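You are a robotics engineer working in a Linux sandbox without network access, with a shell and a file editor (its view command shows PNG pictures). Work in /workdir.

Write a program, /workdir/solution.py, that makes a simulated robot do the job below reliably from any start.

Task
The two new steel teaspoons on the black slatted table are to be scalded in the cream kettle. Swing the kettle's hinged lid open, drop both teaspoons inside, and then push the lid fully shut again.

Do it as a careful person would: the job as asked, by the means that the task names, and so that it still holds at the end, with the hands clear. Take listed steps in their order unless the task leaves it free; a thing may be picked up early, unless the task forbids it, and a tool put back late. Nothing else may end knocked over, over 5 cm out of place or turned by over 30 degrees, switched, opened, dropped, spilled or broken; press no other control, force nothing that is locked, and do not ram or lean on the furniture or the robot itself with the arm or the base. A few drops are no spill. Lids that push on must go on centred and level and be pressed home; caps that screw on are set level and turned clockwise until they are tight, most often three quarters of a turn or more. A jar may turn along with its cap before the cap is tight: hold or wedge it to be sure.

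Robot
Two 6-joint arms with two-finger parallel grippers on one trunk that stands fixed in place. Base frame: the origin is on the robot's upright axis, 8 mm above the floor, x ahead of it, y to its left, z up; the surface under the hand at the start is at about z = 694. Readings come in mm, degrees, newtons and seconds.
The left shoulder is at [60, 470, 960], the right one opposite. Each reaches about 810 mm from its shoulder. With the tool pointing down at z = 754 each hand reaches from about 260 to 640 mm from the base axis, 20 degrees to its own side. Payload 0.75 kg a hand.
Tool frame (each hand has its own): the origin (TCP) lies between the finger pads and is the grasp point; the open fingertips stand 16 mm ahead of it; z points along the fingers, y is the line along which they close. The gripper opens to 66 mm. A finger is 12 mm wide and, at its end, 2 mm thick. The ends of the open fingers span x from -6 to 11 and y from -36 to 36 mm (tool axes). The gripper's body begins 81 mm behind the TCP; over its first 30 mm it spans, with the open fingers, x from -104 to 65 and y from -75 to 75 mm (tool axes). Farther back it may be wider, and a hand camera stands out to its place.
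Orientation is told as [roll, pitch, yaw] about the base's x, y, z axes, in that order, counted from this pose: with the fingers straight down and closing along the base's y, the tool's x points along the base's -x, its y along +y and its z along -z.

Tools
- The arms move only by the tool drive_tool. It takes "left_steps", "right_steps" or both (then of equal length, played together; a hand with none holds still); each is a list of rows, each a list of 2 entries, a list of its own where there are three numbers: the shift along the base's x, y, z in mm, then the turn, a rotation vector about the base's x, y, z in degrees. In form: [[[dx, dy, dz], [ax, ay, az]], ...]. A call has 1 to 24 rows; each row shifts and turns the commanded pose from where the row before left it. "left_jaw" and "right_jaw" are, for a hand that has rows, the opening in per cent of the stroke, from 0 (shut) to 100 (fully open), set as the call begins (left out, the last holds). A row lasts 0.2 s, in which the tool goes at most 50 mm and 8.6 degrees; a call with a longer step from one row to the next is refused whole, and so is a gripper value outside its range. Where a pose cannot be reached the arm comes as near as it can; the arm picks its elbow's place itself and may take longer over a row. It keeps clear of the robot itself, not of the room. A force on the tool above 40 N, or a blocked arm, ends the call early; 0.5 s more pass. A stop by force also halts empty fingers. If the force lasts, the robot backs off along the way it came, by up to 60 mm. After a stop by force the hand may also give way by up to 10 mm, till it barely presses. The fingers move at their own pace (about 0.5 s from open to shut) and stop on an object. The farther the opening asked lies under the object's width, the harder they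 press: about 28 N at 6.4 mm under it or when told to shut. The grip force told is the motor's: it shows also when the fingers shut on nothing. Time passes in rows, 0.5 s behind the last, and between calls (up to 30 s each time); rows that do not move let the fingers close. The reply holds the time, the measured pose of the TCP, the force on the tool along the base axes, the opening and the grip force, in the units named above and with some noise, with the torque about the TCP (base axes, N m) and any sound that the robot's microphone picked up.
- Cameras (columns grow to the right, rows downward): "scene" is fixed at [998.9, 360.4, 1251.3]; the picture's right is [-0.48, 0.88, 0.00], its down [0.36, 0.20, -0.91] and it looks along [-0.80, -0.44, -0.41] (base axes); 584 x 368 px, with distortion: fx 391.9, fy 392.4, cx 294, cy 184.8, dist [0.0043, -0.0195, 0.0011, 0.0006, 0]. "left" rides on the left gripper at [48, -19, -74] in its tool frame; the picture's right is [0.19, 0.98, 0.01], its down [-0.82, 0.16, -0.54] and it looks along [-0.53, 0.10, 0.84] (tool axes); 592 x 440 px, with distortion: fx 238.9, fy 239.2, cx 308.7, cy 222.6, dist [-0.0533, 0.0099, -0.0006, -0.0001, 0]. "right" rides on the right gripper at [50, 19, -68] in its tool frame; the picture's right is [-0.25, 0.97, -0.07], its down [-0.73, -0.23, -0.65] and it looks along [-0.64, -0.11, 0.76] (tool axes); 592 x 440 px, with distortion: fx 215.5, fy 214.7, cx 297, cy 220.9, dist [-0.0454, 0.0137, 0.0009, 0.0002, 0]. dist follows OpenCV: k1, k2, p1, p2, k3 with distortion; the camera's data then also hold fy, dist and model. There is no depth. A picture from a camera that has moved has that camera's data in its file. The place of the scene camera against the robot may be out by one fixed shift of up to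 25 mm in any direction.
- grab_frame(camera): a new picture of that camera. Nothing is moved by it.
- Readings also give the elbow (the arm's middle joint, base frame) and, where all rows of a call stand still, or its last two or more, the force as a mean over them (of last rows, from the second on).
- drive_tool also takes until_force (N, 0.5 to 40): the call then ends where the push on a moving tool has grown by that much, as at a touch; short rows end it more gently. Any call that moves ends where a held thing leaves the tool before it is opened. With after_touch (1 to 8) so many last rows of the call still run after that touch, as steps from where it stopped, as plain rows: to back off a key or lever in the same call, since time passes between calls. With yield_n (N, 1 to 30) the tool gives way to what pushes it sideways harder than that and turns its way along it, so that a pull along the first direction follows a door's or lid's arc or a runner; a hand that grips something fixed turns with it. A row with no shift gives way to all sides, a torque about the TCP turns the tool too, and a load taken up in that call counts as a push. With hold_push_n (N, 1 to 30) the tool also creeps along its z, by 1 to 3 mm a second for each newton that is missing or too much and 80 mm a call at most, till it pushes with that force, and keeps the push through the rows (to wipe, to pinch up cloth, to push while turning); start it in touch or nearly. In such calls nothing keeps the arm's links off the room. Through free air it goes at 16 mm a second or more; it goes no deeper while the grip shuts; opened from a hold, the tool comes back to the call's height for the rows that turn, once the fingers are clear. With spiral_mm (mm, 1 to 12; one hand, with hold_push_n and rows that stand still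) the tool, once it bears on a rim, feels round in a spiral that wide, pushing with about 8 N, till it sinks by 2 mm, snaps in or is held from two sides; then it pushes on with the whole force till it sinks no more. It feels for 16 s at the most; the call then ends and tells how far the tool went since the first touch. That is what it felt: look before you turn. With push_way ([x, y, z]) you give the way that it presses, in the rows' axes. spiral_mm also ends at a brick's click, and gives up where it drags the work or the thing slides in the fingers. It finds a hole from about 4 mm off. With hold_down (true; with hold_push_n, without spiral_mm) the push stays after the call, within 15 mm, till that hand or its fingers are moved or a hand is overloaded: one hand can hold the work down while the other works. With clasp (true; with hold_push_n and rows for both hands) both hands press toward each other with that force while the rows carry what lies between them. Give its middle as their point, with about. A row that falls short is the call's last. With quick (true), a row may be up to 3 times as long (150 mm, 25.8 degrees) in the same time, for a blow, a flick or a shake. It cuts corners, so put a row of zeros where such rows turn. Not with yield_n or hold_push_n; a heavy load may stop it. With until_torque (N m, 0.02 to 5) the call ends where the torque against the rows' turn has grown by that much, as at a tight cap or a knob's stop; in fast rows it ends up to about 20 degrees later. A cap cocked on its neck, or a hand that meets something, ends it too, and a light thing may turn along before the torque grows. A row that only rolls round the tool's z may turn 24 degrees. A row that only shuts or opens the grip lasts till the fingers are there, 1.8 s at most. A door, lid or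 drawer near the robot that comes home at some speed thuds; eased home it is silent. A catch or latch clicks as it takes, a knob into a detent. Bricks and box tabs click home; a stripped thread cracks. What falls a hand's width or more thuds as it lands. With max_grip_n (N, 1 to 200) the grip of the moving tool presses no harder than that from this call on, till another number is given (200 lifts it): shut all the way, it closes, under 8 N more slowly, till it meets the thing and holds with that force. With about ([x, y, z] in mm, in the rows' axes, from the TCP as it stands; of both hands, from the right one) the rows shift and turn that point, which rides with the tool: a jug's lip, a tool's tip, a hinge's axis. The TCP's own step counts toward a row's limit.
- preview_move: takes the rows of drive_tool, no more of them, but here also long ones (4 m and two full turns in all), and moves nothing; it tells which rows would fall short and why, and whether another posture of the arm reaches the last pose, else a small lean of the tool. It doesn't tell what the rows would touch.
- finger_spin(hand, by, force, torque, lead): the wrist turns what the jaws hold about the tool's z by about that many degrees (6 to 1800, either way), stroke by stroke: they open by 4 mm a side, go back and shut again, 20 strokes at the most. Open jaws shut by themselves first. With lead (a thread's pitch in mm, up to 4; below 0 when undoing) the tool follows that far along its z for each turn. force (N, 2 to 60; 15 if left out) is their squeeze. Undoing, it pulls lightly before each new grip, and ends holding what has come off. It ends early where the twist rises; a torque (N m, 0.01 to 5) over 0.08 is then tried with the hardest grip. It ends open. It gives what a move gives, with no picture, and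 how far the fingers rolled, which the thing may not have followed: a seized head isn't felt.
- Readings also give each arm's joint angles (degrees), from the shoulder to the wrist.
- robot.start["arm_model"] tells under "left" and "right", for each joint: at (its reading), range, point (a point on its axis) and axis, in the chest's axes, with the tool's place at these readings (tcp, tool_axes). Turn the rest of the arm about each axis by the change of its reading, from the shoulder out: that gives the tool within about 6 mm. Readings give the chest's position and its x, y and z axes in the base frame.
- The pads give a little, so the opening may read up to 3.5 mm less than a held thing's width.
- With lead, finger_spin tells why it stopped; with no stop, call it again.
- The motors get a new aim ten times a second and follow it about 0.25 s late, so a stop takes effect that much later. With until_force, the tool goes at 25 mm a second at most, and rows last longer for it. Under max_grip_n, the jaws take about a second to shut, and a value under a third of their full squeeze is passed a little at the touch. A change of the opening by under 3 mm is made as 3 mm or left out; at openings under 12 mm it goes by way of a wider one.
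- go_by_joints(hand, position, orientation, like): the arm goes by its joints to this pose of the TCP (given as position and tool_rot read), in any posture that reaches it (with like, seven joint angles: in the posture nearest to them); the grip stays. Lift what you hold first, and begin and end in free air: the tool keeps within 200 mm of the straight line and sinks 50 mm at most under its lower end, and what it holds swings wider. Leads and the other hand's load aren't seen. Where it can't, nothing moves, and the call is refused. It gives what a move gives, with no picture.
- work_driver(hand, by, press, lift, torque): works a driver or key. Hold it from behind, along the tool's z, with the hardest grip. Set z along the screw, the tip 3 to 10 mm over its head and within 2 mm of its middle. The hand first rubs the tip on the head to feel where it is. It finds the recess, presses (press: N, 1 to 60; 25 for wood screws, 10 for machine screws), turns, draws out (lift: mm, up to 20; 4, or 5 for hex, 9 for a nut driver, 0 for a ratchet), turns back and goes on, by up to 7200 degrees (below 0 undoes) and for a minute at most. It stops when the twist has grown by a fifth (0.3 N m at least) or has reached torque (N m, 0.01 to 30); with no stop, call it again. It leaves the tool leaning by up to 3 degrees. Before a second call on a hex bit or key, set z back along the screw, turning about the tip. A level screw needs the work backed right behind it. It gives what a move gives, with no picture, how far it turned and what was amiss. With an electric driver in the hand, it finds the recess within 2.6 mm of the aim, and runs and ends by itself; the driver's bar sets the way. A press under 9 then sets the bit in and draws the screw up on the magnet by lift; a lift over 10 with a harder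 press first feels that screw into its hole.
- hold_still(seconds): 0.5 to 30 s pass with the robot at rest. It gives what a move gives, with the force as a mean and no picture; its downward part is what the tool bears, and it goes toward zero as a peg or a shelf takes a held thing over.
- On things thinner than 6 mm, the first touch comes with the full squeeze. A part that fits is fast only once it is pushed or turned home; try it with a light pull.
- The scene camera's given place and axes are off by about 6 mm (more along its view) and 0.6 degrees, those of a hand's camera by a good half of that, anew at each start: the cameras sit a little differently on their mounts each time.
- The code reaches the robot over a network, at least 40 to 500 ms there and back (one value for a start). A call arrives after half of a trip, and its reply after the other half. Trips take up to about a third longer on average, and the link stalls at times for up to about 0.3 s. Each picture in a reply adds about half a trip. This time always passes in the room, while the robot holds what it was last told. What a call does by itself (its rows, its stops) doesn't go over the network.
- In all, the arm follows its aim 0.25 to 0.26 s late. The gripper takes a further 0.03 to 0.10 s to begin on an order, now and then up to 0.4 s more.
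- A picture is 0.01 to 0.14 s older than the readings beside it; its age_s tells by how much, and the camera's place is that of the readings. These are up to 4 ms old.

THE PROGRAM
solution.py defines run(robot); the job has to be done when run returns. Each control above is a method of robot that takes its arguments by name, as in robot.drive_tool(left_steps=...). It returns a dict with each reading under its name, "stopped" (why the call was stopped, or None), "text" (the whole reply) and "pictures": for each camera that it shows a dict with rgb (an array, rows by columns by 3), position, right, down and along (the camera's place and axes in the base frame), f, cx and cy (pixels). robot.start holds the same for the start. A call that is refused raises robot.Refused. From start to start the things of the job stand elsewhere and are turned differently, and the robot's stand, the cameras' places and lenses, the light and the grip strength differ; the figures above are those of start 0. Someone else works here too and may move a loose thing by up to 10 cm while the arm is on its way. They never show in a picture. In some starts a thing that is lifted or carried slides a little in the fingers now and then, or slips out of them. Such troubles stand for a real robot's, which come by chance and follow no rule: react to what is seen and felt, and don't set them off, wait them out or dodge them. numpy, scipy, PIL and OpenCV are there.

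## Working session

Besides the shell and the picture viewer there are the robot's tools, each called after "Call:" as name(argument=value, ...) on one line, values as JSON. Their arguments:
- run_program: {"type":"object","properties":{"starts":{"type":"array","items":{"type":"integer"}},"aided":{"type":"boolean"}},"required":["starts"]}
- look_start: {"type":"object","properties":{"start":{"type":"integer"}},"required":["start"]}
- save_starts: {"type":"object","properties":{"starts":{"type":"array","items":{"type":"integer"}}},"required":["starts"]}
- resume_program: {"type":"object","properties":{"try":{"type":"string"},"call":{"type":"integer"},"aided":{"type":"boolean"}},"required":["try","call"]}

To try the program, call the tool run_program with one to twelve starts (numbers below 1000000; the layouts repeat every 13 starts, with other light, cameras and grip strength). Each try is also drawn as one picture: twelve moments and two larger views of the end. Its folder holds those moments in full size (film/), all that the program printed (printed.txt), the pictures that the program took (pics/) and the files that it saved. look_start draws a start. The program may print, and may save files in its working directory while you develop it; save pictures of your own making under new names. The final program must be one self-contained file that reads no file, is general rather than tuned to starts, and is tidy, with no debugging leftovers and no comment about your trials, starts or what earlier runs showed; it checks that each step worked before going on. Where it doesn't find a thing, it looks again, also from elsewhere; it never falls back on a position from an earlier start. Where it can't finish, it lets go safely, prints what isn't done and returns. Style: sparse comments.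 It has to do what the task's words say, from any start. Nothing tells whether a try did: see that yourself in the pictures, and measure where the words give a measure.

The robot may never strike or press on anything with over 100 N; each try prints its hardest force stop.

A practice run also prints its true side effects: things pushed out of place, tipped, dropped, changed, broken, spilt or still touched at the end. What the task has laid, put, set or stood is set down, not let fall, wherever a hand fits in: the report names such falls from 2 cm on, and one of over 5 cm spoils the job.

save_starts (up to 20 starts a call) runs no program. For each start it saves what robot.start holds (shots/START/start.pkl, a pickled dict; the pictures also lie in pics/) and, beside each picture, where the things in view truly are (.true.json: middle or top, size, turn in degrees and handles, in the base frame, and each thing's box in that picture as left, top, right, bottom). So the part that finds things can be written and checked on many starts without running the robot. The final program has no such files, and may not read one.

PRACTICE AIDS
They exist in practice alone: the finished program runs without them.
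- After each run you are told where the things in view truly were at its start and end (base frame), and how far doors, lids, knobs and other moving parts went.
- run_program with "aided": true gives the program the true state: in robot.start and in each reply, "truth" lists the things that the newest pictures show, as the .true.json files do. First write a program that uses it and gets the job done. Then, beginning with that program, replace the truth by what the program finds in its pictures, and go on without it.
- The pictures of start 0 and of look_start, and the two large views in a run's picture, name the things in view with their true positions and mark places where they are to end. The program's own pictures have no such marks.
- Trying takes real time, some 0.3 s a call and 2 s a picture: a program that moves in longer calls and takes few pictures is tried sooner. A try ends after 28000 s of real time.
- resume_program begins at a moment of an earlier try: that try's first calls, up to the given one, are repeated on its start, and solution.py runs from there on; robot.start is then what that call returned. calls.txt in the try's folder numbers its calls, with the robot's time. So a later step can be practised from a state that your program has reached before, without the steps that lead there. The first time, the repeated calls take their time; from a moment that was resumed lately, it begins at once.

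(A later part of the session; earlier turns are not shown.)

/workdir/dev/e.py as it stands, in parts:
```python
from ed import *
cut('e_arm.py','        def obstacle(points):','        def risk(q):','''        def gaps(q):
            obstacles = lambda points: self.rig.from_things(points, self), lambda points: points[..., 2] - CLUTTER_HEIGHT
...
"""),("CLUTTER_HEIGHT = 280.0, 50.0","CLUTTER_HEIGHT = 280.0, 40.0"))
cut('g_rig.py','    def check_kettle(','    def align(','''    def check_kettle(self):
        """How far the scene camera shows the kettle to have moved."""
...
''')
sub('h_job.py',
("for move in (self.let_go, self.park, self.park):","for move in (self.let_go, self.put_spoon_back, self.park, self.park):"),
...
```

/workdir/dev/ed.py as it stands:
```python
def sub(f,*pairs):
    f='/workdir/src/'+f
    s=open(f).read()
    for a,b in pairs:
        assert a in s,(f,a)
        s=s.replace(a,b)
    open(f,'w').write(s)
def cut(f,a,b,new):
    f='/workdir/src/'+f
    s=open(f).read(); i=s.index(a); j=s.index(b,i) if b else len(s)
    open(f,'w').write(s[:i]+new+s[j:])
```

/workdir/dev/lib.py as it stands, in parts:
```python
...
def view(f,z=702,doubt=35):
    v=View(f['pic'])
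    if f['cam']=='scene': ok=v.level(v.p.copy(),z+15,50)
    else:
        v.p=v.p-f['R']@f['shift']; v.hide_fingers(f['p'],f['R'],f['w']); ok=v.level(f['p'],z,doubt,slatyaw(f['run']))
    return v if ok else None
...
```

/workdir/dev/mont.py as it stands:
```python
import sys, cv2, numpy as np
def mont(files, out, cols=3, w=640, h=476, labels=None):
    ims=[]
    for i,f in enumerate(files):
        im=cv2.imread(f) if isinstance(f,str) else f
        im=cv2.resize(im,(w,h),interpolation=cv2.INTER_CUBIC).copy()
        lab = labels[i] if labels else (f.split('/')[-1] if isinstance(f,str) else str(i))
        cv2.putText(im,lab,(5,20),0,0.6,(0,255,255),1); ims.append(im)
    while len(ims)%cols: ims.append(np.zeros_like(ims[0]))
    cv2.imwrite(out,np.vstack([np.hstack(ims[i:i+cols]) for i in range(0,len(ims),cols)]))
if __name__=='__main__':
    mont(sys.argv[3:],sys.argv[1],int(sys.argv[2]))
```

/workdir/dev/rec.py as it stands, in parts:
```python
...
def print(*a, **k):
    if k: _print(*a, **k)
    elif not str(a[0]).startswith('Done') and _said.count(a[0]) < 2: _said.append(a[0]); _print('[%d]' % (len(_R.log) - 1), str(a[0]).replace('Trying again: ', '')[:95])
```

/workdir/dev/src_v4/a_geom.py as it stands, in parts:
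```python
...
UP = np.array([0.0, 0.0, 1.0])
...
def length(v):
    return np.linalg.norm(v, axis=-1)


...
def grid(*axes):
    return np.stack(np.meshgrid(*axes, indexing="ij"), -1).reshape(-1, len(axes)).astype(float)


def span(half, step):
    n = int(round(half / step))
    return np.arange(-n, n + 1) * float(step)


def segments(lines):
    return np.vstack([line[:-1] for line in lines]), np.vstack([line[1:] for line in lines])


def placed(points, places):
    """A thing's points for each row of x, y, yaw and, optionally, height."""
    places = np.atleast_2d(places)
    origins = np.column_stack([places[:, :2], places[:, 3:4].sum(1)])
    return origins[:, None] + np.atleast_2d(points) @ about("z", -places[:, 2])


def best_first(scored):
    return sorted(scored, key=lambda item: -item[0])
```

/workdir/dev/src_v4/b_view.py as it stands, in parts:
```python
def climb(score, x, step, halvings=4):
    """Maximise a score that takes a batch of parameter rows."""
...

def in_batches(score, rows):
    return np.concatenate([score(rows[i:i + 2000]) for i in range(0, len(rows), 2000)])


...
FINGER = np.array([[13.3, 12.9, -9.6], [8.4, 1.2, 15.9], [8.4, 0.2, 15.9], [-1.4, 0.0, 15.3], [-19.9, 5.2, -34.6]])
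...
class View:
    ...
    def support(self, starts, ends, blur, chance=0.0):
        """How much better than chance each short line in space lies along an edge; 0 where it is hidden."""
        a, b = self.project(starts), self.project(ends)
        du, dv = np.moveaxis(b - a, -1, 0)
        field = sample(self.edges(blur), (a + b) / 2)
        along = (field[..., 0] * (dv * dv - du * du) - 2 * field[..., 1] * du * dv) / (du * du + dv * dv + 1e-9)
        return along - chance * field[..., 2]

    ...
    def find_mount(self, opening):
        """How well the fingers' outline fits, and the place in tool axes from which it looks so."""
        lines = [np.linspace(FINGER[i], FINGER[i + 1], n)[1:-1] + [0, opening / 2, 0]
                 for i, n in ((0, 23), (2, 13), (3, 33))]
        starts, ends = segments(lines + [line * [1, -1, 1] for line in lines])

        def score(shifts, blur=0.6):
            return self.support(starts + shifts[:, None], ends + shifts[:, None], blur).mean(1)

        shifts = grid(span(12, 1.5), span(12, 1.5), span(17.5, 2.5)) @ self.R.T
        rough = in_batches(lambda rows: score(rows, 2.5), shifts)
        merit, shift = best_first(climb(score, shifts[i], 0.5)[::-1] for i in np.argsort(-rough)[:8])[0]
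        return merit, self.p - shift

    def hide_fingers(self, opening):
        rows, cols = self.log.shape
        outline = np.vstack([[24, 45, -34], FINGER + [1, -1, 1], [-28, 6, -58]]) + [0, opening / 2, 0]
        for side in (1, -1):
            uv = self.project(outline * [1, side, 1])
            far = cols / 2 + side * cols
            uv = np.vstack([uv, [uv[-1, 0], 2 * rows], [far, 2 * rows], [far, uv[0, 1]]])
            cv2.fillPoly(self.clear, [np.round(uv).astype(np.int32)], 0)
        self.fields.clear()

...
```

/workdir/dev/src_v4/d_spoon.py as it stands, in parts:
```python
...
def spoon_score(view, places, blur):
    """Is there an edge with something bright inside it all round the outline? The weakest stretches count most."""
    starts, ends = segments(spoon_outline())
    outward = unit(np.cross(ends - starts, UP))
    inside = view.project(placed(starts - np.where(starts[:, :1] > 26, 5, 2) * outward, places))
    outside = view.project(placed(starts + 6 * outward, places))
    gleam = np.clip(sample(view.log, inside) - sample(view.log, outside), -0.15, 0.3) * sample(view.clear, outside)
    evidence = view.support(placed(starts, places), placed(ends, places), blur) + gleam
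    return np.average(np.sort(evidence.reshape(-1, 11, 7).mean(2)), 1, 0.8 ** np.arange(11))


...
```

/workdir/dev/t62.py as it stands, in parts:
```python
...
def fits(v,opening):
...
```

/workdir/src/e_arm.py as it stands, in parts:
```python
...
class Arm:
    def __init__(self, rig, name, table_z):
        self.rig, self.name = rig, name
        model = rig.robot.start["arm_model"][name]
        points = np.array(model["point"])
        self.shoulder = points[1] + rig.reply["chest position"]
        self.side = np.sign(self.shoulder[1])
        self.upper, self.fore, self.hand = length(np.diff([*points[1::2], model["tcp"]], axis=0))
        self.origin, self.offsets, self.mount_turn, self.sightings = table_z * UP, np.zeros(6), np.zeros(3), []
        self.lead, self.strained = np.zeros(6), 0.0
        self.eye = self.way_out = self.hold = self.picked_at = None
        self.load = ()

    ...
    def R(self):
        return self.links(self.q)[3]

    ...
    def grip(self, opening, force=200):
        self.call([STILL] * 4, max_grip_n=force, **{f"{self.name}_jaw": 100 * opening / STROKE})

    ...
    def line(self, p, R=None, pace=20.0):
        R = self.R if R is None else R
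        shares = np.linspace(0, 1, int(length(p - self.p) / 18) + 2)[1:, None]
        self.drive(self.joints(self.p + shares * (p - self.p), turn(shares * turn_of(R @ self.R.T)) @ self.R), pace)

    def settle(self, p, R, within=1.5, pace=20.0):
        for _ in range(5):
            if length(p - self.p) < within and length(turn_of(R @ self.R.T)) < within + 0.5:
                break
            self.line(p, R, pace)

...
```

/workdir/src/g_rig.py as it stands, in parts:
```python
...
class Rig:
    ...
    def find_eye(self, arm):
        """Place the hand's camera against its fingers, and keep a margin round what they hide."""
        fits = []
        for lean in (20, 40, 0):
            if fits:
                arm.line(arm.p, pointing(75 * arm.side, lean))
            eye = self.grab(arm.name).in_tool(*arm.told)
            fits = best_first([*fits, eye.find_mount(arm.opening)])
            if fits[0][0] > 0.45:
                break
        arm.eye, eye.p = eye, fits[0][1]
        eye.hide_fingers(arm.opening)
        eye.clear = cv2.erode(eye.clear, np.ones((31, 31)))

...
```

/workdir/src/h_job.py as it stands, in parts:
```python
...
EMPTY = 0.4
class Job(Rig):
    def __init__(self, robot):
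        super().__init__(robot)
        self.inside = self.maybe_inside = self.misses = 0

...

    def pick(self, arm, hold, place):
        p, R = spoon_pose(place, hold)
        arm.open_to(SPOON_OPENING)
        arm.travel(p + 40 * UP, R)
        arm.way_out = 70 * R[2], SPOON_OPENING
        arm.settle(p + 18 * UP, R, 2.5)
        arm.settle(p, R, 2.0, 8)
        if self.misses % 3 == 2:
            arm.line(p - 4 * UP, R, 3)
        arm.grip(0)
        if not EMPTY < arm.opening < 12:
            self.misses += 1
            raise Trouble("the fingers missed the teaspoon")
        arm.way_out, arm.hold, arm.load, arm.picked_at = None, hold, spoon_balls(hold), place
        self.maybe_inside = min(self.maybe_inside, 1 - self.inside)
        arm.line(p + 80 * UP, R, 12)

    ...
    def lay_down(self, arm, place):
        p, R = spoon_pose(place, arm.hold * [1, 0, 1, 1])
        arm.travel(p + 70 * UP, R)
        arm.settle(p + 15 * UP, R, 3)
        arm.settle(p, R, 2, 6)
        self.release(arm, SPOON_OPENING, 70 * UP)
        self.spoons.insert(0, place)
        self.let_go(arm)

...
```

```bash
cd /workdir/dev && python - <<'E'
from ed import *
cut('b_view.py','''        lines = [np.linspace(FINGER[i], FINGER[i + 1], n)''','''    def hide_fingers''','''        lines = [np.linspace(FINGER[i], FINGER[i + 1], 23)[1:-1] + [0, opening / 2, 0] for i in (0, 2, 3)]
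        starts, ends = segments(lines + [line * [1, -1, 1] for line in lines])

        def score(shifts, blur=0.6):
            return weakest_first(self.support(starts + shifts[:, None], ends + shifts[:, None], blur), 6, 0.7)

        layers = [grid(span(12, 1.5), span(12, 1.5), [depth]) @ self.R.T for depth in span(17.5, 2.5)]
        merit, shift = best_first(climb(score, layer[score(layer, 2.5).argmax()], 0.5)[::-1] for layer in layers)[0]
        return merit, self.p - shift

''')
sub('b_view.py',('''def in_batches(''','''def weakest_first(evidence, stretches, fading):
    """A mean of each row in which its weakest stretches count most."""
    means = evidence.reshape(len(evidence), stretches, -1).mean(2)
    return np.average(np.sort(means), 1, fading ** np.arange(stretches))


def in_batches('''))
sub('d_spoon.py',("    return np.average(np.sort(evidence.reshape(-1, 11, 7).mean(2)), 1, 0.8 ** np.arange(11))\n","    return weakest_first(evidence, 11, 0.8)\n"),
 (" The weakest stretches count most.",""))
sub('d_spoon.py',("""    evidence = view.support(placed(starts, places), placed(ends, places), blur) + gleam
    return weakest_first(evidence, 11, 0.8)
""","""    return weakest_first(view.support(placed(starts, places), placed(ends, places), blur) + gleam, 11, 0.8)
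"""))
sub('g_rig.py',("if fits[0][0] > 0.45:","if fits[0][0] > 0.42:"))
E
cat > t63.py <<'E'
from lib import *
for g in sys.argv[1:]:
    D=[x for d in sorted(glob.glob('/workdir/runs/'+g)) if '72' not in d for x in pickle.load(open(d+'/drives.pkl','rb'))]
    print(g,len(D))
    for name,f in (('long',lambda x:x[2]>=28),('mid',lambda x:5<x[2]<28 and length(x[7])>14),('short',lambda x:5<x[2]<28 and length(x[7])<=14),('swing',lambda x:x[2]==5)):
        X=[x for x in D if f(x)]; print(name,np.percentile([length(x[8]) for x in X],[50,90,99]),'dz',np.percentile([x[8][2] for x in X],[1,10,50,90,99]))
        if name=='long':
          for j in range(6):
            for s in (1,-1):
                e=[(x[6]-x[5])[j]*s for x in X if x[9]==1 and (x[5]-x[3])[j]*s>3]
                print('   j',j,s,'overshoot',np.percentile(e,[10,50,90]))
E
python t63.py '024_*' '025_*'
```

```text
024_* 818
long [ 8.74 17.07 31.52] dz [-18.33 -12.36  -2.79  13.32  31.43]
   j 0 1 overshoot [-1.06 -0.26  0.28]
   j 0 -1 overshoot [-1.28 -0.18  0.27]
   j 1 1 overshoot [0.14 0.71 1.36]
   j 1 -1 overshoot [-1.47 -0.62  0.34]
   j 2 1 overshoot [-2.77 -1.07  0.19]
   j 2 -1 overshoot [-1.23 -0.44  1.16]
   j 3 1 overshoot [-1.35 -0.57  0.65]
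   j 3 -1 overshoot [-1.22 -0.38  0.51]
   j 4 1 overshoot [-0.57  0.86  3.44]
   j 4 -1 overshoot [-1.73 -0.38  0.38]
   j 5 1 overshoot [-1.04 -0.1   1.24]
   j 5 -1 overshoot [-1.   -0.08  0.98]
mid [ 4.59 11.17 24.77] dz [-20.16  -8.54  -1.44   6.18  19.99]
short [ 2.72  8.39 29.38] dz [-29.36  -7.94  -1.36   2.04   5.17]
swing [3.96 6.28 7.94] dz [-6.3  -4.77  2.61  4.25  7.68]
025_* 1119
long [13.22 19.72 26.33] dz [-22.17 -16.52  -0.02  17.45  26.23]
   j 0 1 overshoot [-0.88 -0.11  0.74]
   j 0 -1 overshoot [-1.27 -0.2   0.33]
   j 1 1 overshoot [0.2  1.22 1.8 ]
   j 1 -1 overshoot [-1.55 -0.27  0.62]
   j 2 1 overshoot [-4.59 -2.66  0.19]
   j 2 -1 overshoot [-1.03 -0.27  0.97]
   j 3 1 overshoot [-1.62 -0.6   0.9 ]
   j 3 -1 overshoot [-1.38 -0.4   1.39]
   j 4 1 overshoot [-0.18  1.69  4.84]
   j 4 -1 overshoot [-2.67 -0.31  0.31]
   j 5 1 overshoot [-1.05  0.    1.8 ]
   j 5 -1 overshoot [-1.6  -0.2   1.37]
mid [ 2.69  6.26 25.91] dz [-18.31  -3.19   0.12   3.7   20.84]
short [2.12 5.98 7.  ] dz [-6.73 -2.33  0.15  4.79  6.47]
swing [3.73 5.86 7.43] dz [-6.8  -2.85  1.59  4.42  5.47]
```

```bash
cd /workdir/dev && python - <<'E'
from ed import *
sub('h_job.py',("self.inside = self.maybe_inside = self.misses = 0","self.inside = self.maybe_inside = 0"),
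('''        arm.settle(p + 18 * UP, R, 2.5)
        arm.settle(p, R, 2.0, 8)
        if self.misses % 3 == 2:
            arm.line(p - 4 * UP, R, 3)
        arm.grip(0)
        if not EMPTY < arm.opening < 12:
            self.misses += 1
''','''        try:
            arm.settle(p + (18 + arm.trim) * UP, R, 2.5)
            arm.settle(p + arm.trim * UP, R, 2.0, 8)
            arm.grip(0)
        except Trouble:
            arm.trim += 4
            raise
        if not EMPTY < arm.opening < 12:
            arm.trim += 3 if arm.opening > EMPTY else -1.5
'''),
('''    def pick(self, arm, hold, place):
''','''    def pick(self, arm, hold, place):
        """After meeting the table the next grip is a little higher, after finding nothing a little lower."""
'''),
("        arm.settle(p, R, 2, 6)\n","        arm.settle(p + arm.trim * UP, R, 2, 6)\n"))
sub('e_arm.py',("        self.lead, self.strained = np.zeros(6), 0.0\n        self.eye","        self.lead, self.strained, self.trim = np.zeros(6), 0.0, 0.0\n        self.eye"))
E
./mk.sh dev/dbg.py && python style.py; cat ../src/f_plan.py; ./tr.sh 025_start65 66 82
```

```text
unused ['run']


# Choosing poses

KNOB_IN_TOOL = np.array([3.5, 0.0, 5.0])
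HANDLE_IN_TOOL = np.array([3.5, 0.0, 3.0])
HANDLE = np.array([84.0, 0.0, 178.0])
SPOUT = np.array([-66.0, 0.0, 196.0])
KNOB_OPENING, HANDLE_OPENING, SPOON_OPENING, DROP_OPENING = 45.0, 52.0, 28.0, 46.0
SPOON_IN_SIGHT = np.array([-30.0, 0.0, 95.0])
SPOON_GRIP = -15.0
HOLDING_BACK = 55.0
KNOB_REACH = 750.0
RELAY_COST = 2.5


def shortfall(value, wanted):
    """A cost that starts below the wanted margin and forbids a negative one."""
    return np.where(value < 0, np.inf, (np.maximum(wanted - value, 0) / wanted) ** 2)


def from_balls(points, middles, radii):
    return (length(points[..., None, :] - middles) - radii).min(-1)


def pose_cost(arm, p, R, obstacle, opening=None, load=()):
    cost = shortfall(arm.ease(p, R), 15)
    ok = np.isfinite(cost)
    cost[ok] += shortfall(arm.clearance(arm.joints(p[ok], R[ok]), obstacle, opening, load) - 5, 20)
    return cost


def knob_pose(kettle, hold, angle, back=0.0):
    """The tool on the knob. A hold is its twist, its lean against the lid, and how that changes as the lid opens."""
    twist, lean, change = np.transpose(hold)
    R = kettle.lid_axes(angle) @ pointing(twist, lean + change * angle / LID_OPEN)
    return kettle.on_lid(KNOB, angle) - R @ (KNOB_IN_TOOL + back * UP), R


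def knob_holds(arm, kettle, top):
    """Costs and holds for swinging the lid between shut and that angle, best first.

    A knob that has to turn in the fingers drags the kettle along, and a stretched arm has little feel.
    """
    changes = span(50, 10)
    twist, lean, change = grid(np.arange(-180, 180, 15), span(60, 10), changes).T
    holds = np.stack([twist, lean, change], 1)
    cost = (change / 40) ** 2 + np.sin(np.radians(twist)) ** 2 * (top / 400 + np.abs(change) / 50)
    cost += 0.6 * (lean / 60) ** 2 + 0.6 * ((lean + change) / 70) ** 4
    q = np.array([arm.joints(*knob_pose(kettle, holds, angle)) for angle in np.linspace(0, top + 3, 7)])
    cost += shortfall(60 - np.abs(np.diff(q, axis=0)).max((0, 2)), 30) + 2 * shortfall(q[0, :, 2] - 48, 24)
    for angle, back in [(0, 50), (top, 45)] + [(angle, 0) for angle in np.linspace(0, top, int(top / 30) + 2)]:
        ok = np.isfinite(cost)
        cost[ok] += pose_cost(arm, *knob_pose(kettle, holds[ok], angle, back), kettle.with_lid(angle).distance)
    best = cost.reshape(-1, len(changes)).argmin(1) + np.arange(0, len(cost), len(changes))
    best = best[np.argsort(cost[best])]
    return cost[best], holds[best]


def plan_swing(arms, kettle, top):
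    """The cost, the arm and its hold."""
    options = [(costs[0], arm, holds[0]) for arm in arms for costs, holds in [knob_holds(arm, kettle, top)]]
    return min(options, key=lambda option: option[0])


def spout_pose(kettle, R, back=0.0):
    """The tool with its tips on the spout, R being in the kettle's axes."""
    return kettle.p + kettle.R @ SPOUT - kettle.R @ R @ FINGERTIP + back * UP, kettle.R @ R


def handle_pose(kettle, R, back=0.0):
    return kettle.p + kettle.R @ HANDLE - kettle.R @ R @ (HANDLE_IN_TOOL + back * UP), kettle.R @ R


def slant_cost(R):
    """Fingers down and camera up is best."""
    return 0.3 * (1 + R[:, 2, 2]) + 0.1 * (1 - R[:, 2, 0]) ** 2


def spout_ways(arm, kettle):
    yaw, lean, spin = grid(span(90, 10), np.arange(20, 61, 10), [0, 90, 180, 270]).T
    ways = pointing(yaw, lean) @ about("z", spin)
    cost = sum(pose_cost(arm, *spout_pose(kettle, ways, back), kettle.distance) for back in (0, HOLDING_BACK))
    off_lid = arm.clearance(arm.joints(*spout_pose(kettle, ways, -6)), lambda points: kettle.from_lid(points, 8), 0)
    return cost + slant_cost(ways) + shortfall(off_lid - 6, 10), ways


def plan_opening(arms, kettle, limit=np.inf):
    """Which arm swings the lid and how, and how the other one holds the spout down; None if that costs over limit."""
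    plan = None
    for holder, puller in (arms, arms[::-1]):
        if length((kettle.p - puller.shoulder)[:2]) > KNOB_REACH:
            continue
        cost, ways = spout_ways(holder, kettle)
        if cost.min() >= limit:
            continue
        q = np.stack([holder.joints(*spout_pose(kettle, ways, back)) for back in (0, HOLDING_BACK)], 1)
        for hold_cost, hold in zip(*knob_holds(puller, kettle, LID_OPEN)):
            ok = np.flatnonzero(hold_cost + cost < limit)
            if not len(ok):
                break
            sweep = [puller.joints(*knob_pose(kettle, hold, angle, back))
                     for angle, back in ((0, 0), (LID_AJAR, 0), (0, 50))]
            middles, radii = puller.balls(np.array(sweep), KNOB_OPENING)
            room = holder.clearance(q[ok], lambda points: from_balls(points, np.vstack(middles), np.tile(radii, 3)), 0)
            total = hold_cost + cost[ok] + shortfall(room.min(1) - 5, 30)
            if total.min() < limit:
                limit, plan = total.min(), (puller, hold, holder, ways[ok[total.argmin()]])
    return plan


def plan_slide(arms, kettle, goal):
    """The arm and its way of pinching the handle to slide the kettle to goal, or None."""
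    roll, flip, lean = grid(span(50, 10), [0, 180], span(50, 10)).T
    ways, options = about("x", roll) @ pointing(flip, lean), []
    poses = [handle_pose(kettle.toward(goal, share), ways) for share in np.linspace(0, 1, 11)]
    poses += [handle_pose(end, ways, HOLDING_BACK) for end in (kettle, goal)]
    for arm in arms:
        cost = slant_cost(ways) + pose_cost(arm, *poses[0], kettle.distance)
        cost += np.max([pose_cost(arm, *pose, lambda points: points[..., 2]) for pose in poses], 0)
        options.append((-cost.min(), arm, ways[cost.argmin()]))
    merit, arm, way = best_first(options)[0]
    return (arm, way) if np.isfinite(merit) else None


def handier_place(arms, kettle, obstacles):
    """The nearest free place where the arms can open the kettle and, if possible, the far one can fill it."""
    far, fallback = max(arms, key=lambda arm: length(arm.shoulder - kettle.p)), None
    moves = grid(np.arange(10, 261, 25), span(40, 20), span(140, 20))
    for distance, veer, spin in moves[np.argsort(length(moves / [50, 70, 40]))]:
        goal = Kettle(*(kettle.p + distance * heading(bearing(far.shoulder - kettle.p) + veer))[:2], kettle.yaw + spin)
        room = [kettle.toward(goal, share).from_body(obstacles).min(initial=20) for share in np.linspace(0, 1, 10)]
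        if goal.p[0] < min(kettle.p[0], TABLE_FRONT + 80) or min(room) < room[0] - 1:
            continue
        fills = plan_drop(far, goal.with_lid(LID_OPEN), spoon_balls(np.zeros(4)))[0] < 0.8 * RELAY_COST
        if (fills or not fallback) and plan_opening(arms, goal, 1.3) and plan_slide(arms, kettle, goal):
            if fills:
                return goal
            fallback = goal
    return fallback


def plan_look(arm, target, distance, worth, obstacle):
    """The cost and pose of a look at target; worth rates cameras by their places and a test of what they see."""
    yaw, lean, side, aim = grid(np.arange(-180, 180, 15), np.arange(-30, 81, 10), span(30, 15), [5, 17, 29]).T
    R = pointing(yaw, lean, side)
    p = target - (R @ (arm.eye.p + distance * about("y", -aim)[..., 2])[..., None])[..., 0]
    cost = pose_cost(arm, p, R, obstacle, STROKE) + (arm.joints(p, R)[:, 5] / 300) ** 2
    p, R, cost = (values[np.isfinite(cost)] for values in (p, R, cost))
    if not len(cost):
        return np.inf, None, None
    cost -= 5 * worth(p + R @ arm.eye.p, lambda points: arm.eye.sees((points - p[:, None]) @ R))
    return cost.min(), p[cost.argmin()], R[cost.argmin()]


def clear_sight(cameras, cells, kettle):
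    """How well each camera resolves each spot of the table, from 0 to 1, the kettle hiding some."""
    rays = cameras[:, None] - cells
    hidden = [length((cells + rays * z / rays[..., 2:] - kettle.p)[..., :2]) < 85 for z in (0, 100, 200)]
    return np.minimum(rays[..., 2] * 450 ** 2 / length(rays) ** 3, 1) * ~np.any(hidden, 0)


def spoon_pose(place, hold):
    """The tool on a spoon's handle. A hold is its flip and twist against the spoon, its lean and its sideways tilt."""
    (x, y, yaw), (flip, twist, lean, side) = np.transpose(place), np.transpose(hold)
    R = pointing(yaw + flip + twist, lean, side)
    lift = 3.0 + np.abs(R[..., 2, :2]) @ [5, SPOON_OPENING / 2 - 4]
    return np.stack(np.broadcast_arrays(x, y, lift), -1) + SPOON_GRIP * heading(yaw) - R @ FINGERTIP, R


def spoon_look_pose(place, hold):
    R = spoon_pose(place, hold)[1]
    return place * [1, 1, 0] - R @ SPOON_IN_SIGHT, R


def spoon_balls(hold):
    """Balls round a held spoon from its handle's end to its bowl, in tool axes."""
    p, R = spoon_pose(np.zeros(3), hold * [1, 0, 1, 1])
    return np.column_stack([(SPOON_BALLS[:, :3] - p) @ R, SPOON_BALLS[:, 3]])


def spoon_cost(arm, place, hold, obstacle):
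    p, R = spoon_pose(place, hold)
    cost = pose_cost(arm, p, R, obstacle, SPOON_OPENING) + pose_cost(arm, p, R, lambda points: points[..., 2] - 25)
    cost += pose_cost(arm, p + 40 * UP, R, obstacle, SPOON_OPENING)
    return cost + ((hold[..., 1:] / [40, 40, 18]) ** 2).sum(-1)


def spoon_holds(arm, place, obstacle):
    """The cost and the best hold for each way round."""
    best = []
    for flip in (0, 180):
        holds = grid([flip], span(40, 10), span(50, 5), span(20, 5))
        look_cost = pose_cost(arm, *spoon_look_pose(place, holds), obstacle, STROKE)
        cost = spoon_cost(arm, place, holds, obstacle) + np.minimum(look_cost, 3)
        best += [(cost.min(), holds[cost.argmin()])] if np.isfinite(cost.min()) else []
    return best


def plan_drop(arm, kettle, load):
    """The cost, the tool's places above and in the mouth, and its axes, with the spoon hanging steeply."""
    ahead = bearing(kettle.p - arm.shoulder)
    yaw, lean, spin = grid(ahead + span(90, 15), np.arange(20, 91, 10), np.arange(-180, 180, 15)).T
    R = pointing(yaw, lean) @ about("z", spin)
    slope = np.degrees(np.arcsin(np.abs(R[:, 2] @ unit(load[-1, :3] - load[0, :3]))))
    i, dx, dy, depth = grid(np.flatnonzero(slope > 52), [-24, -12, 0, 12], span(24, 12), [8, 20, 35]).T
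    R, slope = R[i.astype(int)], slope[i.astype(int)]
    ends = load[[0, -1], :3] @ inverse(R)
    p = kettle.p + np.stack([dx, dy, RIM + 8 - depth - ends[..., 2].min(1)], 1) @ kettle.R.T - ends.mean(1) * [1, 1, 0]
    above = p + (depth + 25)[:, None] * UP
    spread = length((p[:, None] + ends - kettle.p)[..., :2]).max(1)
    cost = shortfall(50 - spread, 35) + ((90 - slope) / 60) ** 2 + ((35 - depth) / 50) ** 2
    for place in (p, above):
        ok = np.isfinite(cost)
        cost[ok] += pose_cost(arm, place[ok], R[ok], kettle.distance, DROP_OPENING, load)
    best = cost.argmin()
    return cost[best], above[best], p[best], R[best]


def plan_relay(giver, taker, hold, kettle, obstacles):
    """A free place on the table where one arm can lay its spoon for the other, or None."""
    places = grid(np.arange(TABLE_FRONT + 30, 500, 20), span(200, 20), np.arange(-180, 180, 15))
    spoon = placed(SPOON_BALLS[:, :3], places)
    room = np.minimum(kettle.distance(spoon) - 20, spoon[..., 0] - TABLE_FRONT + 10)
    if len(obstacles):
        room = np.minimum(room, cKDTree(obstacles).query(spoon)[0])
    cost = shortfall(room.min(1) - 25, 40) + 0.4 * np.cos(np.radians(places[:, 2])) ** 8
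    places, cost = places[np.isfinite(cost)], cost[np.isfinite(cost)]
    cost += spoon_cost(giver, places, hold, kettle.distance)
    new_holds = grid([0, 180], [0], span(15, 15), [0])
    cost += np.min([spoon_cost(taker, places, new_hold, kettle.distance) for new_hold in new_holds], 0)
    return places[cost.argmin()] if np.isfinite(cost).any() else None
[66] settle right off [ 0.9 -1.3 0.6] F [ 7.4 6.5 -4.9] w 0.0
[67] kettle scene (0.14 [421.5 -67.5 68.5 0.5] 0.00) err [-7.4 -0.9] -1.1 true lid -0.0
[68] learn right [ 0.9 -0.2 0.8 -1.5 -0.1 -3.2] [-0.7 0.3 -0. ] [ -1. 1.2 691.7] res [ 0.3 -0. 0.5] -1.4
[68] kettle right (0.14 [421.5 -67. 71.2 2.8] 0.00) err [-7.4 -0.4] 1.7 true lid -0.0
[68] align right [ -1. 1.8 691.7]
[73] settle right off [1.3 1.5 6.3] F [-4.6 -6.8 30.7] w 0.0
[74] press right True F [-2.1 -5.6 38. ] strained -3 tip [ 401.8 -128.4 202.3]
[74] > reach_knob left [ 45. -40. 20.]
[75] > stand_back 
[78] > open_lid 
[79] kettle scene (0.18 [423.5 -64. 63.8 1.2] 0.00) err [-5.7 -0.7] -5.1 true lid -0.0
[82] learn right [ 0.9 -0.2 0.8 -1.5 -0.2 -3.3] [-0.7 0.3 -0. ] [ -1. 1.8 691.5] res [0.1 0.3 0.1] -0.6
[82] kettle right (0.24 [423.2 -68. 68. 4.2] 0.00) err [-5.9 -4.7] -0.8 true lid -0.0
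```

Call:
run_program(starts=[72,74,75,76,77,78,79,80,81,82,83,84], aided=true)

```text
start 72: the program ran to its end; ended at 495 s after 225 calls; force stops 0; side effects: none; picture: runs/026_start72/film.png
truly, at the start (base frame, mm): kettle lid middle [401.0, -64.0, 899.0], turned to -0.0 degrees (shut 0.0, open 82.0); teaspoon middle [297.0, 100.0, 707.0], turned -11.0 degrees; kettle middle [375.0, -54.0, 798.0], turned 160.0 degrees; teaspoon middle [419.0, 200.0, 707.0], turned -106.0 degrees; kettle switch middle [385.0, 45.0, 722.0], turned to -0.0 degrees (shut 0.0, open 14.0)
truly, at the end (base frame, mm): kettle lid middle [413.0, -143.0, 899.0], turned to -0.0 degrees (shut 0.0, open 82.0); teaspoon middle [425.0, -141.0, 721.0], turned 99.0 degrees; kettle middle [386.0, -134.0, 798.0], turned 162.0 degrees; paper cup middle [379.0, -671.0, 756.0], turned -67.0 degrees
truly, parts that move: kettle lid turns from 0 (shut) to 82 (open) degrees: -0 at the start, -0 to 81.9 on the way, -0 at the end; kettle switch turns from 0 (shut) to 14 (open) degrees: -0 at the start, -0 to -0 on the way, 0 at the end
[42] the kettle has moved

start 74: the program ran to its end; ended at 441 s after 188 calls; force stops 0; side effects: none; picture: runs/026_start74/film.png
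truly, at the start (base frame, mm): kettle lid middle [354.0, -170.0, 893.0], turned to -0.0 degrees (shut 0.0, open 82.0); teaspoon middle [399.0, 3.0, 702.0], turned 18.0 degrees; kettle middle [380.0, -179.0, 792.0], turned -18.0 degrees; teaspoon middle [376.0, 108.0, 702.0], turned -37.0 degrees; kettle switch middle [374.0, -278.0, 717.0], turned to -0.0 degrees (shut 0.0, open 14.0)
truly, at the end (base frame, mm): kettle lid middle [354.0, -168.0, 893.0], turned to -0.0 degrees (shut 0.0, open 82.0); teaspoon middle [376.0, -177.0, 771.0], turned 130.0 degrees; kettle middle [381.0, -177.0, 792.0], turned -16.0 degrees; teaspoon middle [341.0, -177.0, 716.0], turned -42.0 degrees; paper cup middle [408.0, -679.0, 751.0], turned -45.0 degrees
truly, parts that move: kettle lid turns from 0 (shut) to 82 (open) degrees: -0 at the start, -0 to 82 on the way, -0 at the end; kettle switch turns from 0 (shut) to 14 (open) degrees: -0 at the start, -0 to -0 on the way, 0 at the end

start 75: the program ran to its end; ended at 525 s after 240 calls; force stops 0; side effects: none; picture: runs/026_start75/film.png
truly, at the start (base frame, mm): kettle lid middle [450.0, -201.0, 891.0], turned to -0.0 degrees (shut 0.0, open 82.0); teaspoon middle [370.0, 98.0, 699.0], turned 104.0 degrees; kettle middle [454.0, -174.0, 790.0], turned 82.0 degrees; teaspoon middle [421.0, 276.0, 699.0], turned -101.0 degrees; kettle switch middle [553.0, -163.0, 714.0], turned to -0.0 degrees (shut 0.0, open 14.0)
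truly, at the end (base frame, mm): kettle lid middle [448.0, -201.0, 891.0], turned to -0.0 degrees (shut 0.0, open 82.0); kettle middle [452.0, -174.0, 790.0], turned 82.0 degrees; paper cup middle [471.0, -645.0, 748.0], turned -94.0 degrees
truly, parts that move: kettle lid turns from 0 (shut) to 82 (open) degrees: -0 at the start, -0 to 82 on the way, -0 at the end; kettle switch turns from 0 (shut) to 14 (open) degrees: -0 at the start, -0 to -0 on the way, 0 at the end
[149] the fingers missed the teaspoon

start 76: the program ran to its end; ended at 547 s after 233 calls; force stops 0; side effects: none; picture: runs/026_start76/film.png
truly, at the start (base frame, mm): kettle lid middle [418.0, -246.0, 902.0], turned to -0.0 degrees (shut 0.0, open 82.0); teaspoon middle [388.0, 4.0, 711.0], turned 156.0 degrees; kettle middle [390.0, -247.0, 802.0], turned -176.0 degrees; teaspoon middle [508.0, 23.0, 711.0], turned -98.0 degrees; kettle switch middle [360.0, -152.0, 726.0], turned to -0.0 degrees (shut 0.0, open 14.0)
truly, at the end (base frame, mm): kettle lid middle [414.0, -242.0, 902.0], turned to -0.0 degrees (shut 0.0, open 82.0); kettle middle [386.0, -244.0, 802.0], turned -176.0 degrees; paper cup middle [464.0, -686.0, 760.0], turned -74.0 degrees
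truly, parts that move: kettle lid turns from 0 (shut) to 82 (open) degrees: -0 at the start, -0 to 82 on the way, -0 at the end; kettle switch turns from 0 (shut) to 14 (open) degrees: -0 at the start, -0 to -0 on the way, 0 at the end

start 77: the program ran to its end; ended at 473 s after 190 calls; force stops 0; side effects: none; picture: runs/026_start77/film.png
truly, at the start (base frame, mm): kettle lid middle [409.0, -189.0, 894.0], turned to -0.0 degrees (shut 0.0, open 82.0); teaspoon middle [392.0, 54.0, 703.0], turned -32.0 degrees; kettle middle [409.0, -217.0, 793.0], turned -89.0 degrees; teaspoon middle [353.0, 177.0, 703.0], turned 26.0 degrees; kettle switch middle [313.0, -242.0, 717.0], turned to -0.0 degrees (shut 0.0, open 14.0)
truly, at the end (base frame, mm): kettle lid middle [408.0, -184.0, 894.0], turned to -0.0 degrees (shut 0.0, open 82.0); teaspoon middle [408.0, -201.0, 718.0], turned -177.0 degrees; kettle middle [409.0, -212.0, 793.0], turned -88.0 degrees; teaspoon middle [420.0, -169.0, 717.0], turned -49.0 degrees; paper cup middle [375.0, -591.0, 752.0], turned -105.0 degrees
truly, parts that move: kettle lid turns from 0 (shut) to 82 (open) degrees: -0 at the start, -0 to 82 on the way, -0 at the end; kettle switch turns from 0 (shut) to 14 (open) degrees: -0 at the start, -0 to -0 on the way, 0 at the end

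start 78: the program ran to its end; ended at 553 s after 230 calls; force stops 0; side effects: none; picture: runs/026_start78/film.png
truly, at the start (base frame, mm): kettle lid middle [456.0, -113.0, 892.0], turned to -0.0 degrees (shut 0.0, open 82.0); teaspoon middle [457.0, 121.0, 700.0], turned 3.0 degrees; kettle middle [441.0, -90.0, 791.0], turned 123.0 degrees; teaspoon middle [328.0, 269.0, 700.0], turned 35.0 degrees; kettle switch middle [509.0, -17.0, 715.0], turned to -0.0 degrees (shut 0.0, open 14.0)
truly, at the end (base frame, mm): kettle lid middle [458.0, -110.0, 892.0], turned to -0.0 degrees (shut 0.0, open 82.0); kettle middle [443.0, -86.0, 791.0], turned 122.0 degrees; paper cup middle [473.0, -597.0, 749.0], turned -87.0 degrees
truly, parts that move: kettle lid turns from 0 (shut) to 82 (open) degrees: -0 at the start, -0 to 82 on the way, -0 at the end; kettle switch turns from 0 (shut) to 14 (open) degrees: -0 at the start, -0 to -0 on the way, 0 at the end
[124] stopped in row 9 (left hand): the held thing left the tool

start 79: the program ran to its end; ended at 547 s after 230 calls; force stops 0; side effects: none; picture: runs/026_start79/film.png
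truly, at the start (base frame, mm): kettle lid middle [367.0, -168.0, 901.0], turned to -0.0 degrees (shut 0.0, open 82.0); teaspoon middle [359.0, 71.0, 710.0], turned -68.0 degrees; kettle middle [391.0, -154.0, 801.0], turned 32.0 degrees; teaspoon middle [365.0, 280.0, 710.0], turned -1.0 degrees; kettle switch middle [462.0, -223.0, 725.0], turned to -0.0 degrees (shut 0.0, open 14.0)
truly, at the end (base frame, mm): kettle lid middle [362.0, -162.0, 901.0], turned to -0.0 degrees (shut 0.0, open 82.0); kettle middle [387.0, -149.0, 801.0], turned 29.0 degrees; paper cup middle [494.0, -580.0, 759.0], turned -51.0 degrees
truly, parts that move: kettle lid turns from 0 (shut) to 82 (open) degrees: -0 at the start, -0 to 82 on the way, -0 at the end; kettle switch turns from 0 (shut) to 14 (open) degrees: -0 at the start, -0 to -0 on the way, 0 at the end

start 80: the program ran to its end; ended at 509 s after 229 calls; force stops 0; side effects: none; picture: runs/026_start80/film.png
truly, at the start (base frame, mm): kettle lid middle [501.0, -285.0, 896.0], turned to -0.0 degrees (shut 0.0, open 82.0); teaspoon middle [417.0, -25.0, 704.0], turned 49.0 degrees; kettle middle [509.0, -258.0, 795.0], turned 75.0 degrees; teaspoon middle [413.0, 162.0, 704.0], turned -50.0 degrees; burnt milk pan middle [558.0, -599.0, 747.0], turned -73.0 degrees
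truly, at the end (base frame, mm): kettle lid middle [499.0, -291.0, 896.0], turned to -0.0 degrees (shut 0.0, open 82.0); kettle middle [507.0, -265.0, 795.0], turned 73.0 degrees; teaspoon middle [494.0, -293.0, 718.0], turned 53.0 degrees; paper cup middle [408.0, -734.0, 753.0], turned -71.0 degrees
truly, parts that move: kettle lid turns from 0 (shut) to 82 (open) degrees: -0 at the start, -0 to 81.9 on the way, -0 at the end; kettle switch turns from 0 (shut) to 14 (open) degrees: -0 at the start, -0 to -0 on the way, 0 at the end

start 81: the program ran to its end; ended at 435 s after 200 calls; force stops 0; side effects: none; picture: runs/026_start81/film.png
truly, at the start (base frame, mm): kettle lid middle [485.0, -35.0, 892.0], turned to -0.0 degrees (shut 0.0, open 82.0); teaspoon middle [382.0, 187.0, 701.0], turned -56.0 degrees; kettle middle [478.0, -62.0, 791.0], turned -104.0 degrees; teaspoon middle [306.0, 234.0, 701.0], turned -86.0 degrees; paper cup middle [571.0, -572.0, 750.0], turned -92.0 degrees; kettle switch middle [378.0, -62.0, 715.0], turned to -0.0 degrees (shut 0.0, open 14.0)
truly, at the end (base frame, mm): kettle lid middle [486.0, -34.0, 892.0], turned to -0.0 degrees (shut 0.0, open 82.0); teaspoon middle [481.0, -29.0, 715.0], turned 103.0 degrees; kettle middle [478.0, -61.0, 791.0], turned -104.0 degrees; teaspoon middle [479.0, -35.0, 717.0], turned 133.0 degrees
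truly, parts that move: kettle lid turns from 0 (shut) to 82 (open) degrees: -0 at the start, -0 to 82 on the way, -0 at the end; kettle switch turns from 0 (shut) to 14 (open) degrees: -0 at the start, -0 to -0 on the way, 0 at the end
[132] the fingers missed the teaspoon

start 82: the program ran to its end; ended at 660 s after 253 calls; force stops 0; side effects: none; picture: runs/026_start82/film.png
truly, at the start (base frame, mm): kettle lid middle [496.0, -257.0, 895.0], turned to -0.0 degrees (shut 0.0, open 82.0); teaspoon middle [365.0, 91.0, 704.0], turned -18.0 degrees; kettle middle [493.0, -229.0, 794.0], turned 97.0 degrees; teaspoon middle [452.0, 241.0, 704.0], turned 119.0 degrees; kettle switch middle [586.0, -193.0, 719.0], turned to -0.0 degrees (shut 0.0, open 14.0); burnt milk pan middle [592.0, -596.0, 746.0], turned -45.0 degrees; oil dish middle [647.0, -314.0, 720.0], turned -63.0 degrees
truly, at the end (base frame, mm): kettle lid middle [494.0, -261.0, 895.0], turned to -0.0 degrees (shut 0.0, open 82.0); teaspoon middle [486.0, -271.0, 718.0], turned 115.0 degrees; kettle middle [491.0, -233.0, 794.0], turned 97.0 degrees; paper cup middle [391.0, -663.0, 753.0], turned -108.0 degrees
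truly, parts that move: kettle lid turns from 0 (shut) to 82 (open) degrees: -0 at the start, -0 to 82 on the way, -0 at the end; kettle switch turns from 0 (shut) to 14 (open) degrees: -0 at the start, -0 to -0 on the way, 0 at the end
[163] the fingers missed the teaspoon

start 83: the program ran to its end; ended at 549 s after 264 calls; force stops 0; side effects: none; picture: runs/026_start83/film.png
truly, at the start (base frame, mm): kettle lid middle [488.0, -12.0, 904.0], turned to -0.0 degrees (shut 0.0, open 82.0); teaspoon middle [318.0, 114.0, 712.0], turned -79.0 degrees; kettle middle [488.0, -40.0, 803.0], turned -90.0 degrees; teaspoon middle [382.0, 246.0, 712.0], turned -74.0 degrees; kettle switch middle [391.0, -64.0, 727.0], turned to -0.0 degrees (shut 0.0, open 14.0)
truly, at the end (base frame, mm): kettle lid middle [517.0, -74.0, 904.0], turned to -0.0 degrees (shut 0.0, open 82.0); teaspoon middle [517.0, -62.0, 727.0], turned -29.0 degrees; kettle middle [517.0, -102.0, 803.0], turned -88.0 degrees; teaspoon middle [517.0, -71.0, 729.0], turned -3.0 degrees; paper cup middle [488.0, -570.0, 761.0], turned -87.0 degrees
truly, parts that move: kettle lid turns from 0 (shut) to 82 (open) degrees: -0 at the start, -0 to 82 on the way, -0 at the end; kettle switch turns from 0 (shut) to 14 (open) degrees: -0 at the start, -0 to -0 on the way, 0 at the end
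[43] the kettle has moved
[82] stopped in row 1 (right hand): the held thing left the tool
[177] stopped in row 5 (left hand): the held thing left the tool
[195] stopped in row 5 (left hand): the held thing left the tool

start 84: the program ran to its end; ended at 85 s after 45 calls; force stops 0; side effects: none; picture: runs/026_start84/film.png
truly, at the start (base frame, mm): kettle lid middle [453.0, 166.0, 907.0], turned to -0.0 degrees (shut 0.0, open 82.0); teaspoon middle [342.0, 273.0, 715.0], turned 19.0 degrees; kettle middle [477.0, 180.0, 806.0], turned 32.0 degrees; teaspoon middle [226.0, 393.0, 715.0], turned 3.0 degrees; sauce ladle sleeve middle [464.0, 520.0, 715.0]
truly, at the end (base frame, mm): kettle lid middle [453.0, 166.0, 907.0], turned to -0.0 degrees (shut 0.0, open 82.0); teaspoon middle [342.0, 273.0, 715.0], turned 19.0 degrees; kettle middle [477.0, 180.0, 806.0], turned 32.0 degrees; teaspoon middle [226.0, 393.0, 715.0], turned 3.0 degrees; sauce ladle middle [463.0, 518.0, 714.0], turned -135.0 degrees; sauce ladle sleeve middle [464.0, 520.0, 715.0]
truly, parts that move: kettle lid turns from 0 (shut) to 82 (open) degrees: -0 at the start, -0 to -0 on the way, -0 at the end; kettle switch turns from 0 (shut) to 14 (open) degrees: -0 at the start, -0 to -0 on the way, -0 at the end
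[24] a hand's camera does not see the slatted table
[45] Giving up: a hand's camera does not see the slatted table. Not done: check the cameras, find th
```

View /workdir/runs/026_start84/film.png

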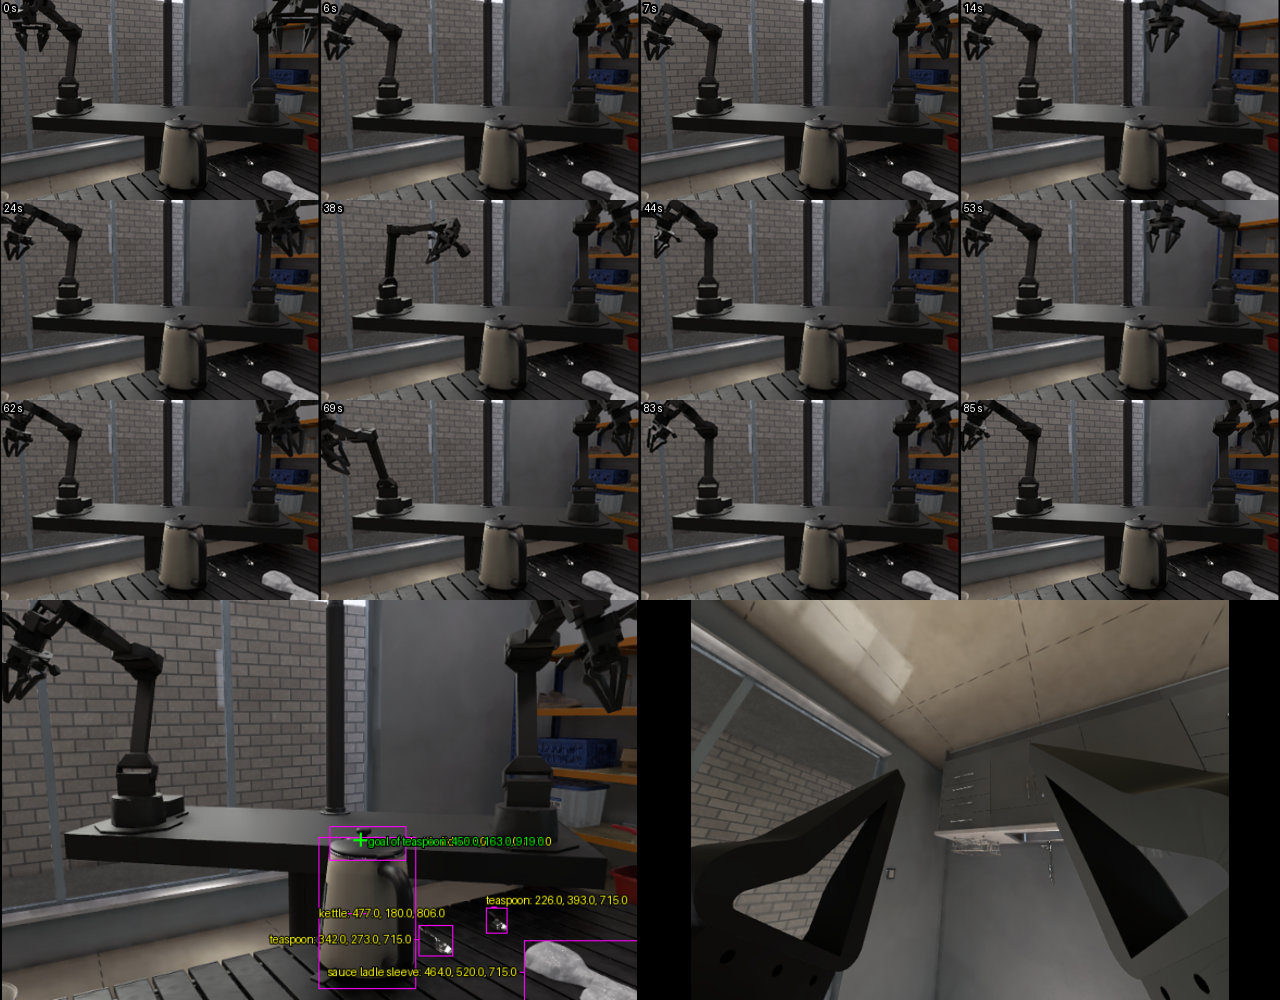

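```bash
cd /workdir/dev && python ver.py '026_*'; python - <<'E'
from lib import *
for r in ('026_start84','025_start71'):
    o=pickle.load(open(f'/workdir/runs/{r}/log.pkl','rb'))[0][2]
    print({k:v for k,v in o.items() if k not in('pictures','truth','text','arm_model')})
    p=o['pictures']['scene']; print({k:v for k,v in p.items() if k!='rgb'})
E
```

```text
026_start72 tilt 4 F 26 in 2 last outside 160 of 226 138:thud 138:drop(5.8) 161:thud 161:drop(5.8) 190:click
026_start74 tilt 2 F 26 in 2 last outside 147 of 189 126:thud 126:drop(6.1) 148:thud 148:drop(5.8) 172:click
026_start75 tilt 3 F 31 in 2 last outside 178 of 241 131:thud 131:drop(5.8) 179:thud 179:drop(5.8) 210:click
026_start76 tilt 2 F 32 in 2 last outside 166 of 234 142:thud 142:drop(5.7) 167:thud 167:drop(1.8) 197:click
026_start77 tilt 2 F 28 in 2 last outside 144 of 191 118:thud 118:drop(5.9) 145:thud 145:drop(5.9) 175:click
026_start78 tilt 3 F 27 in 2 last outside 175 of 231 148:thud 148:drop(5.3) 176:thud 176:drop(1.7) 196:click
026_start79 tilt 1 F 30 in 2 last outside 161 of 231 137:thud 137:drop(5.8) 162:thud 162:drop(5.8) 190:click
026_start80 tilt 3 F 31 in 2 last outside 160 of 230 136:thud 136:drop(2.0) 161:thud 161:drop(5.9) 195:click
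026_start81 tilt 1 F 24 in 2 last outside 162 of 201 118:thud 118:drop(5.9) 163:thud 163:drop(5.9) 189:click
026_start82 tilt 2 F 31 in 2 last outside 188 of 254 145:thud 145:drop(5.8) 189:thud 189:drop(1.8) 219:click
026_start83 tilt 3 F 35 in 2 last outside 220 of 265 159:thud 159:drop(5.8) 221:thud 221:drop(6.0) 252:click
026_start84 tilt 0 F 26 in 0 last outside 45 of 46 
{'stopped': None, 'time_s': 0.0, 'left_position': [335.2, 495.5, 1145.7], 'left_tool_rot': [-0.1, 0.6, 0.0], 'left_wrist_force': [0.2, 0.2, -1.1], 'left_wrist_torque': [0.02, 0.05, 0.05], 'left_gripper_width': 66.1, 'left_finger_force': 0.0, 'left_joint angles': [-5.3, -13.2, 0.0, 87.8, 0.0, 106.1, -5.4], 'left_elbow': [49.0, 468.9, 1266.0], 'right_position': [300.4, -470.0, 1158.0], 'right_tool_rot': [0.1, 0.3, -0.2], 'right_wrist_force': [-0.7, -0.4, 0.4], 'right_wrist_torque': [0.05, 0.02, 0.0], 'right_gripper_width': 66.1, 'right_finger_force': 0.1, 'right_joint angles': [-0.1, -19.3, 0.0, 90.9, 0.1, 108.8, 0.1], 'right_elbow': [17.1, -470.1, 1263.0], 'chest position': [0.1, 0.1, 960.0], 'chest axes': [[1.0, 0.0, 0.0], [0.0, 1.0, 0.0], [0.0, 0.0, 1.0]]}
{'position': array([1235.4,  251.3, 1119.3]), 'right': array([-0.2 ,  0.98,  0.  ]), 'down': array([ 0.15,  0.03, -0.99]), 'along': array([-0.97, -0.19, -0.16]), 'f': 471.5, 'cx': 286.5, 'cy': 185.2, 'fy': 470.7, 'dist': array([-0.01, -0.01,  0.  , -0.  ,  0.  ]), 'model': 'radial', 'age_s': 0.103}
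{'stopped': None, 'time_s': 0.0, 'left_position': [288.9, 28.0, 1072.4], 'left_tool_rot': [0.9, 0.5, 0.0], 'left_wrist_force': [-1.3, 1.9, -1.5], 'left_wrist_torque': [-0.07, -0.07, 0.01], 'left_gripper_width': 66.1, 'left_finger_force': 0.0, 'left_joint angles': [62.6, 34.1, 0.0, 37.0, 0.1, 109.9, 62.6], 'left_elbow': [160.1, 277.1, 1174.9], 'right_position': [417.1, -341.6, 1075.1], 'right_tool_rot': [-0.1, 0.6, 0.0], 'right_wrist_force': [0.2, -0.8, 1.1], 'right_wrist_torque': [0.0, 0.07, 0.0], 'right_gripper_width': 66.1, 'right_finger_force': 0.1, 'right_joint angles': [19.7, 4.4, 0.0, 81.7, 0.1, 94.5, 19.7], 'right_elbow': [137.7, -442.1, 1255.0], 'chest position': [-0.2, 0.1, 959.8], 'chest axes': [[1.0, -0.0002, 0.0], [0.0002, 1.0, 0.0], [0.0, 0.0, 1.0]]}
{'position': array([1057.9,  293.2, 1102.7]), 'right': array([-0.5 ,  0.87,  0.  ]), 'down': array([ 0.18,  0.11, -0.98]), 'along': array([-0.85, -0.49, -0.21]), 'f': 398.8, 'cx': 284.2, 'cy': 183.7, 'fy': 398.4, 'dist': array([ 0.03, -0.  ,  0.  , -0.  ,  0.  ]), 'model': 'radial', 'age_s': 0.109}
```

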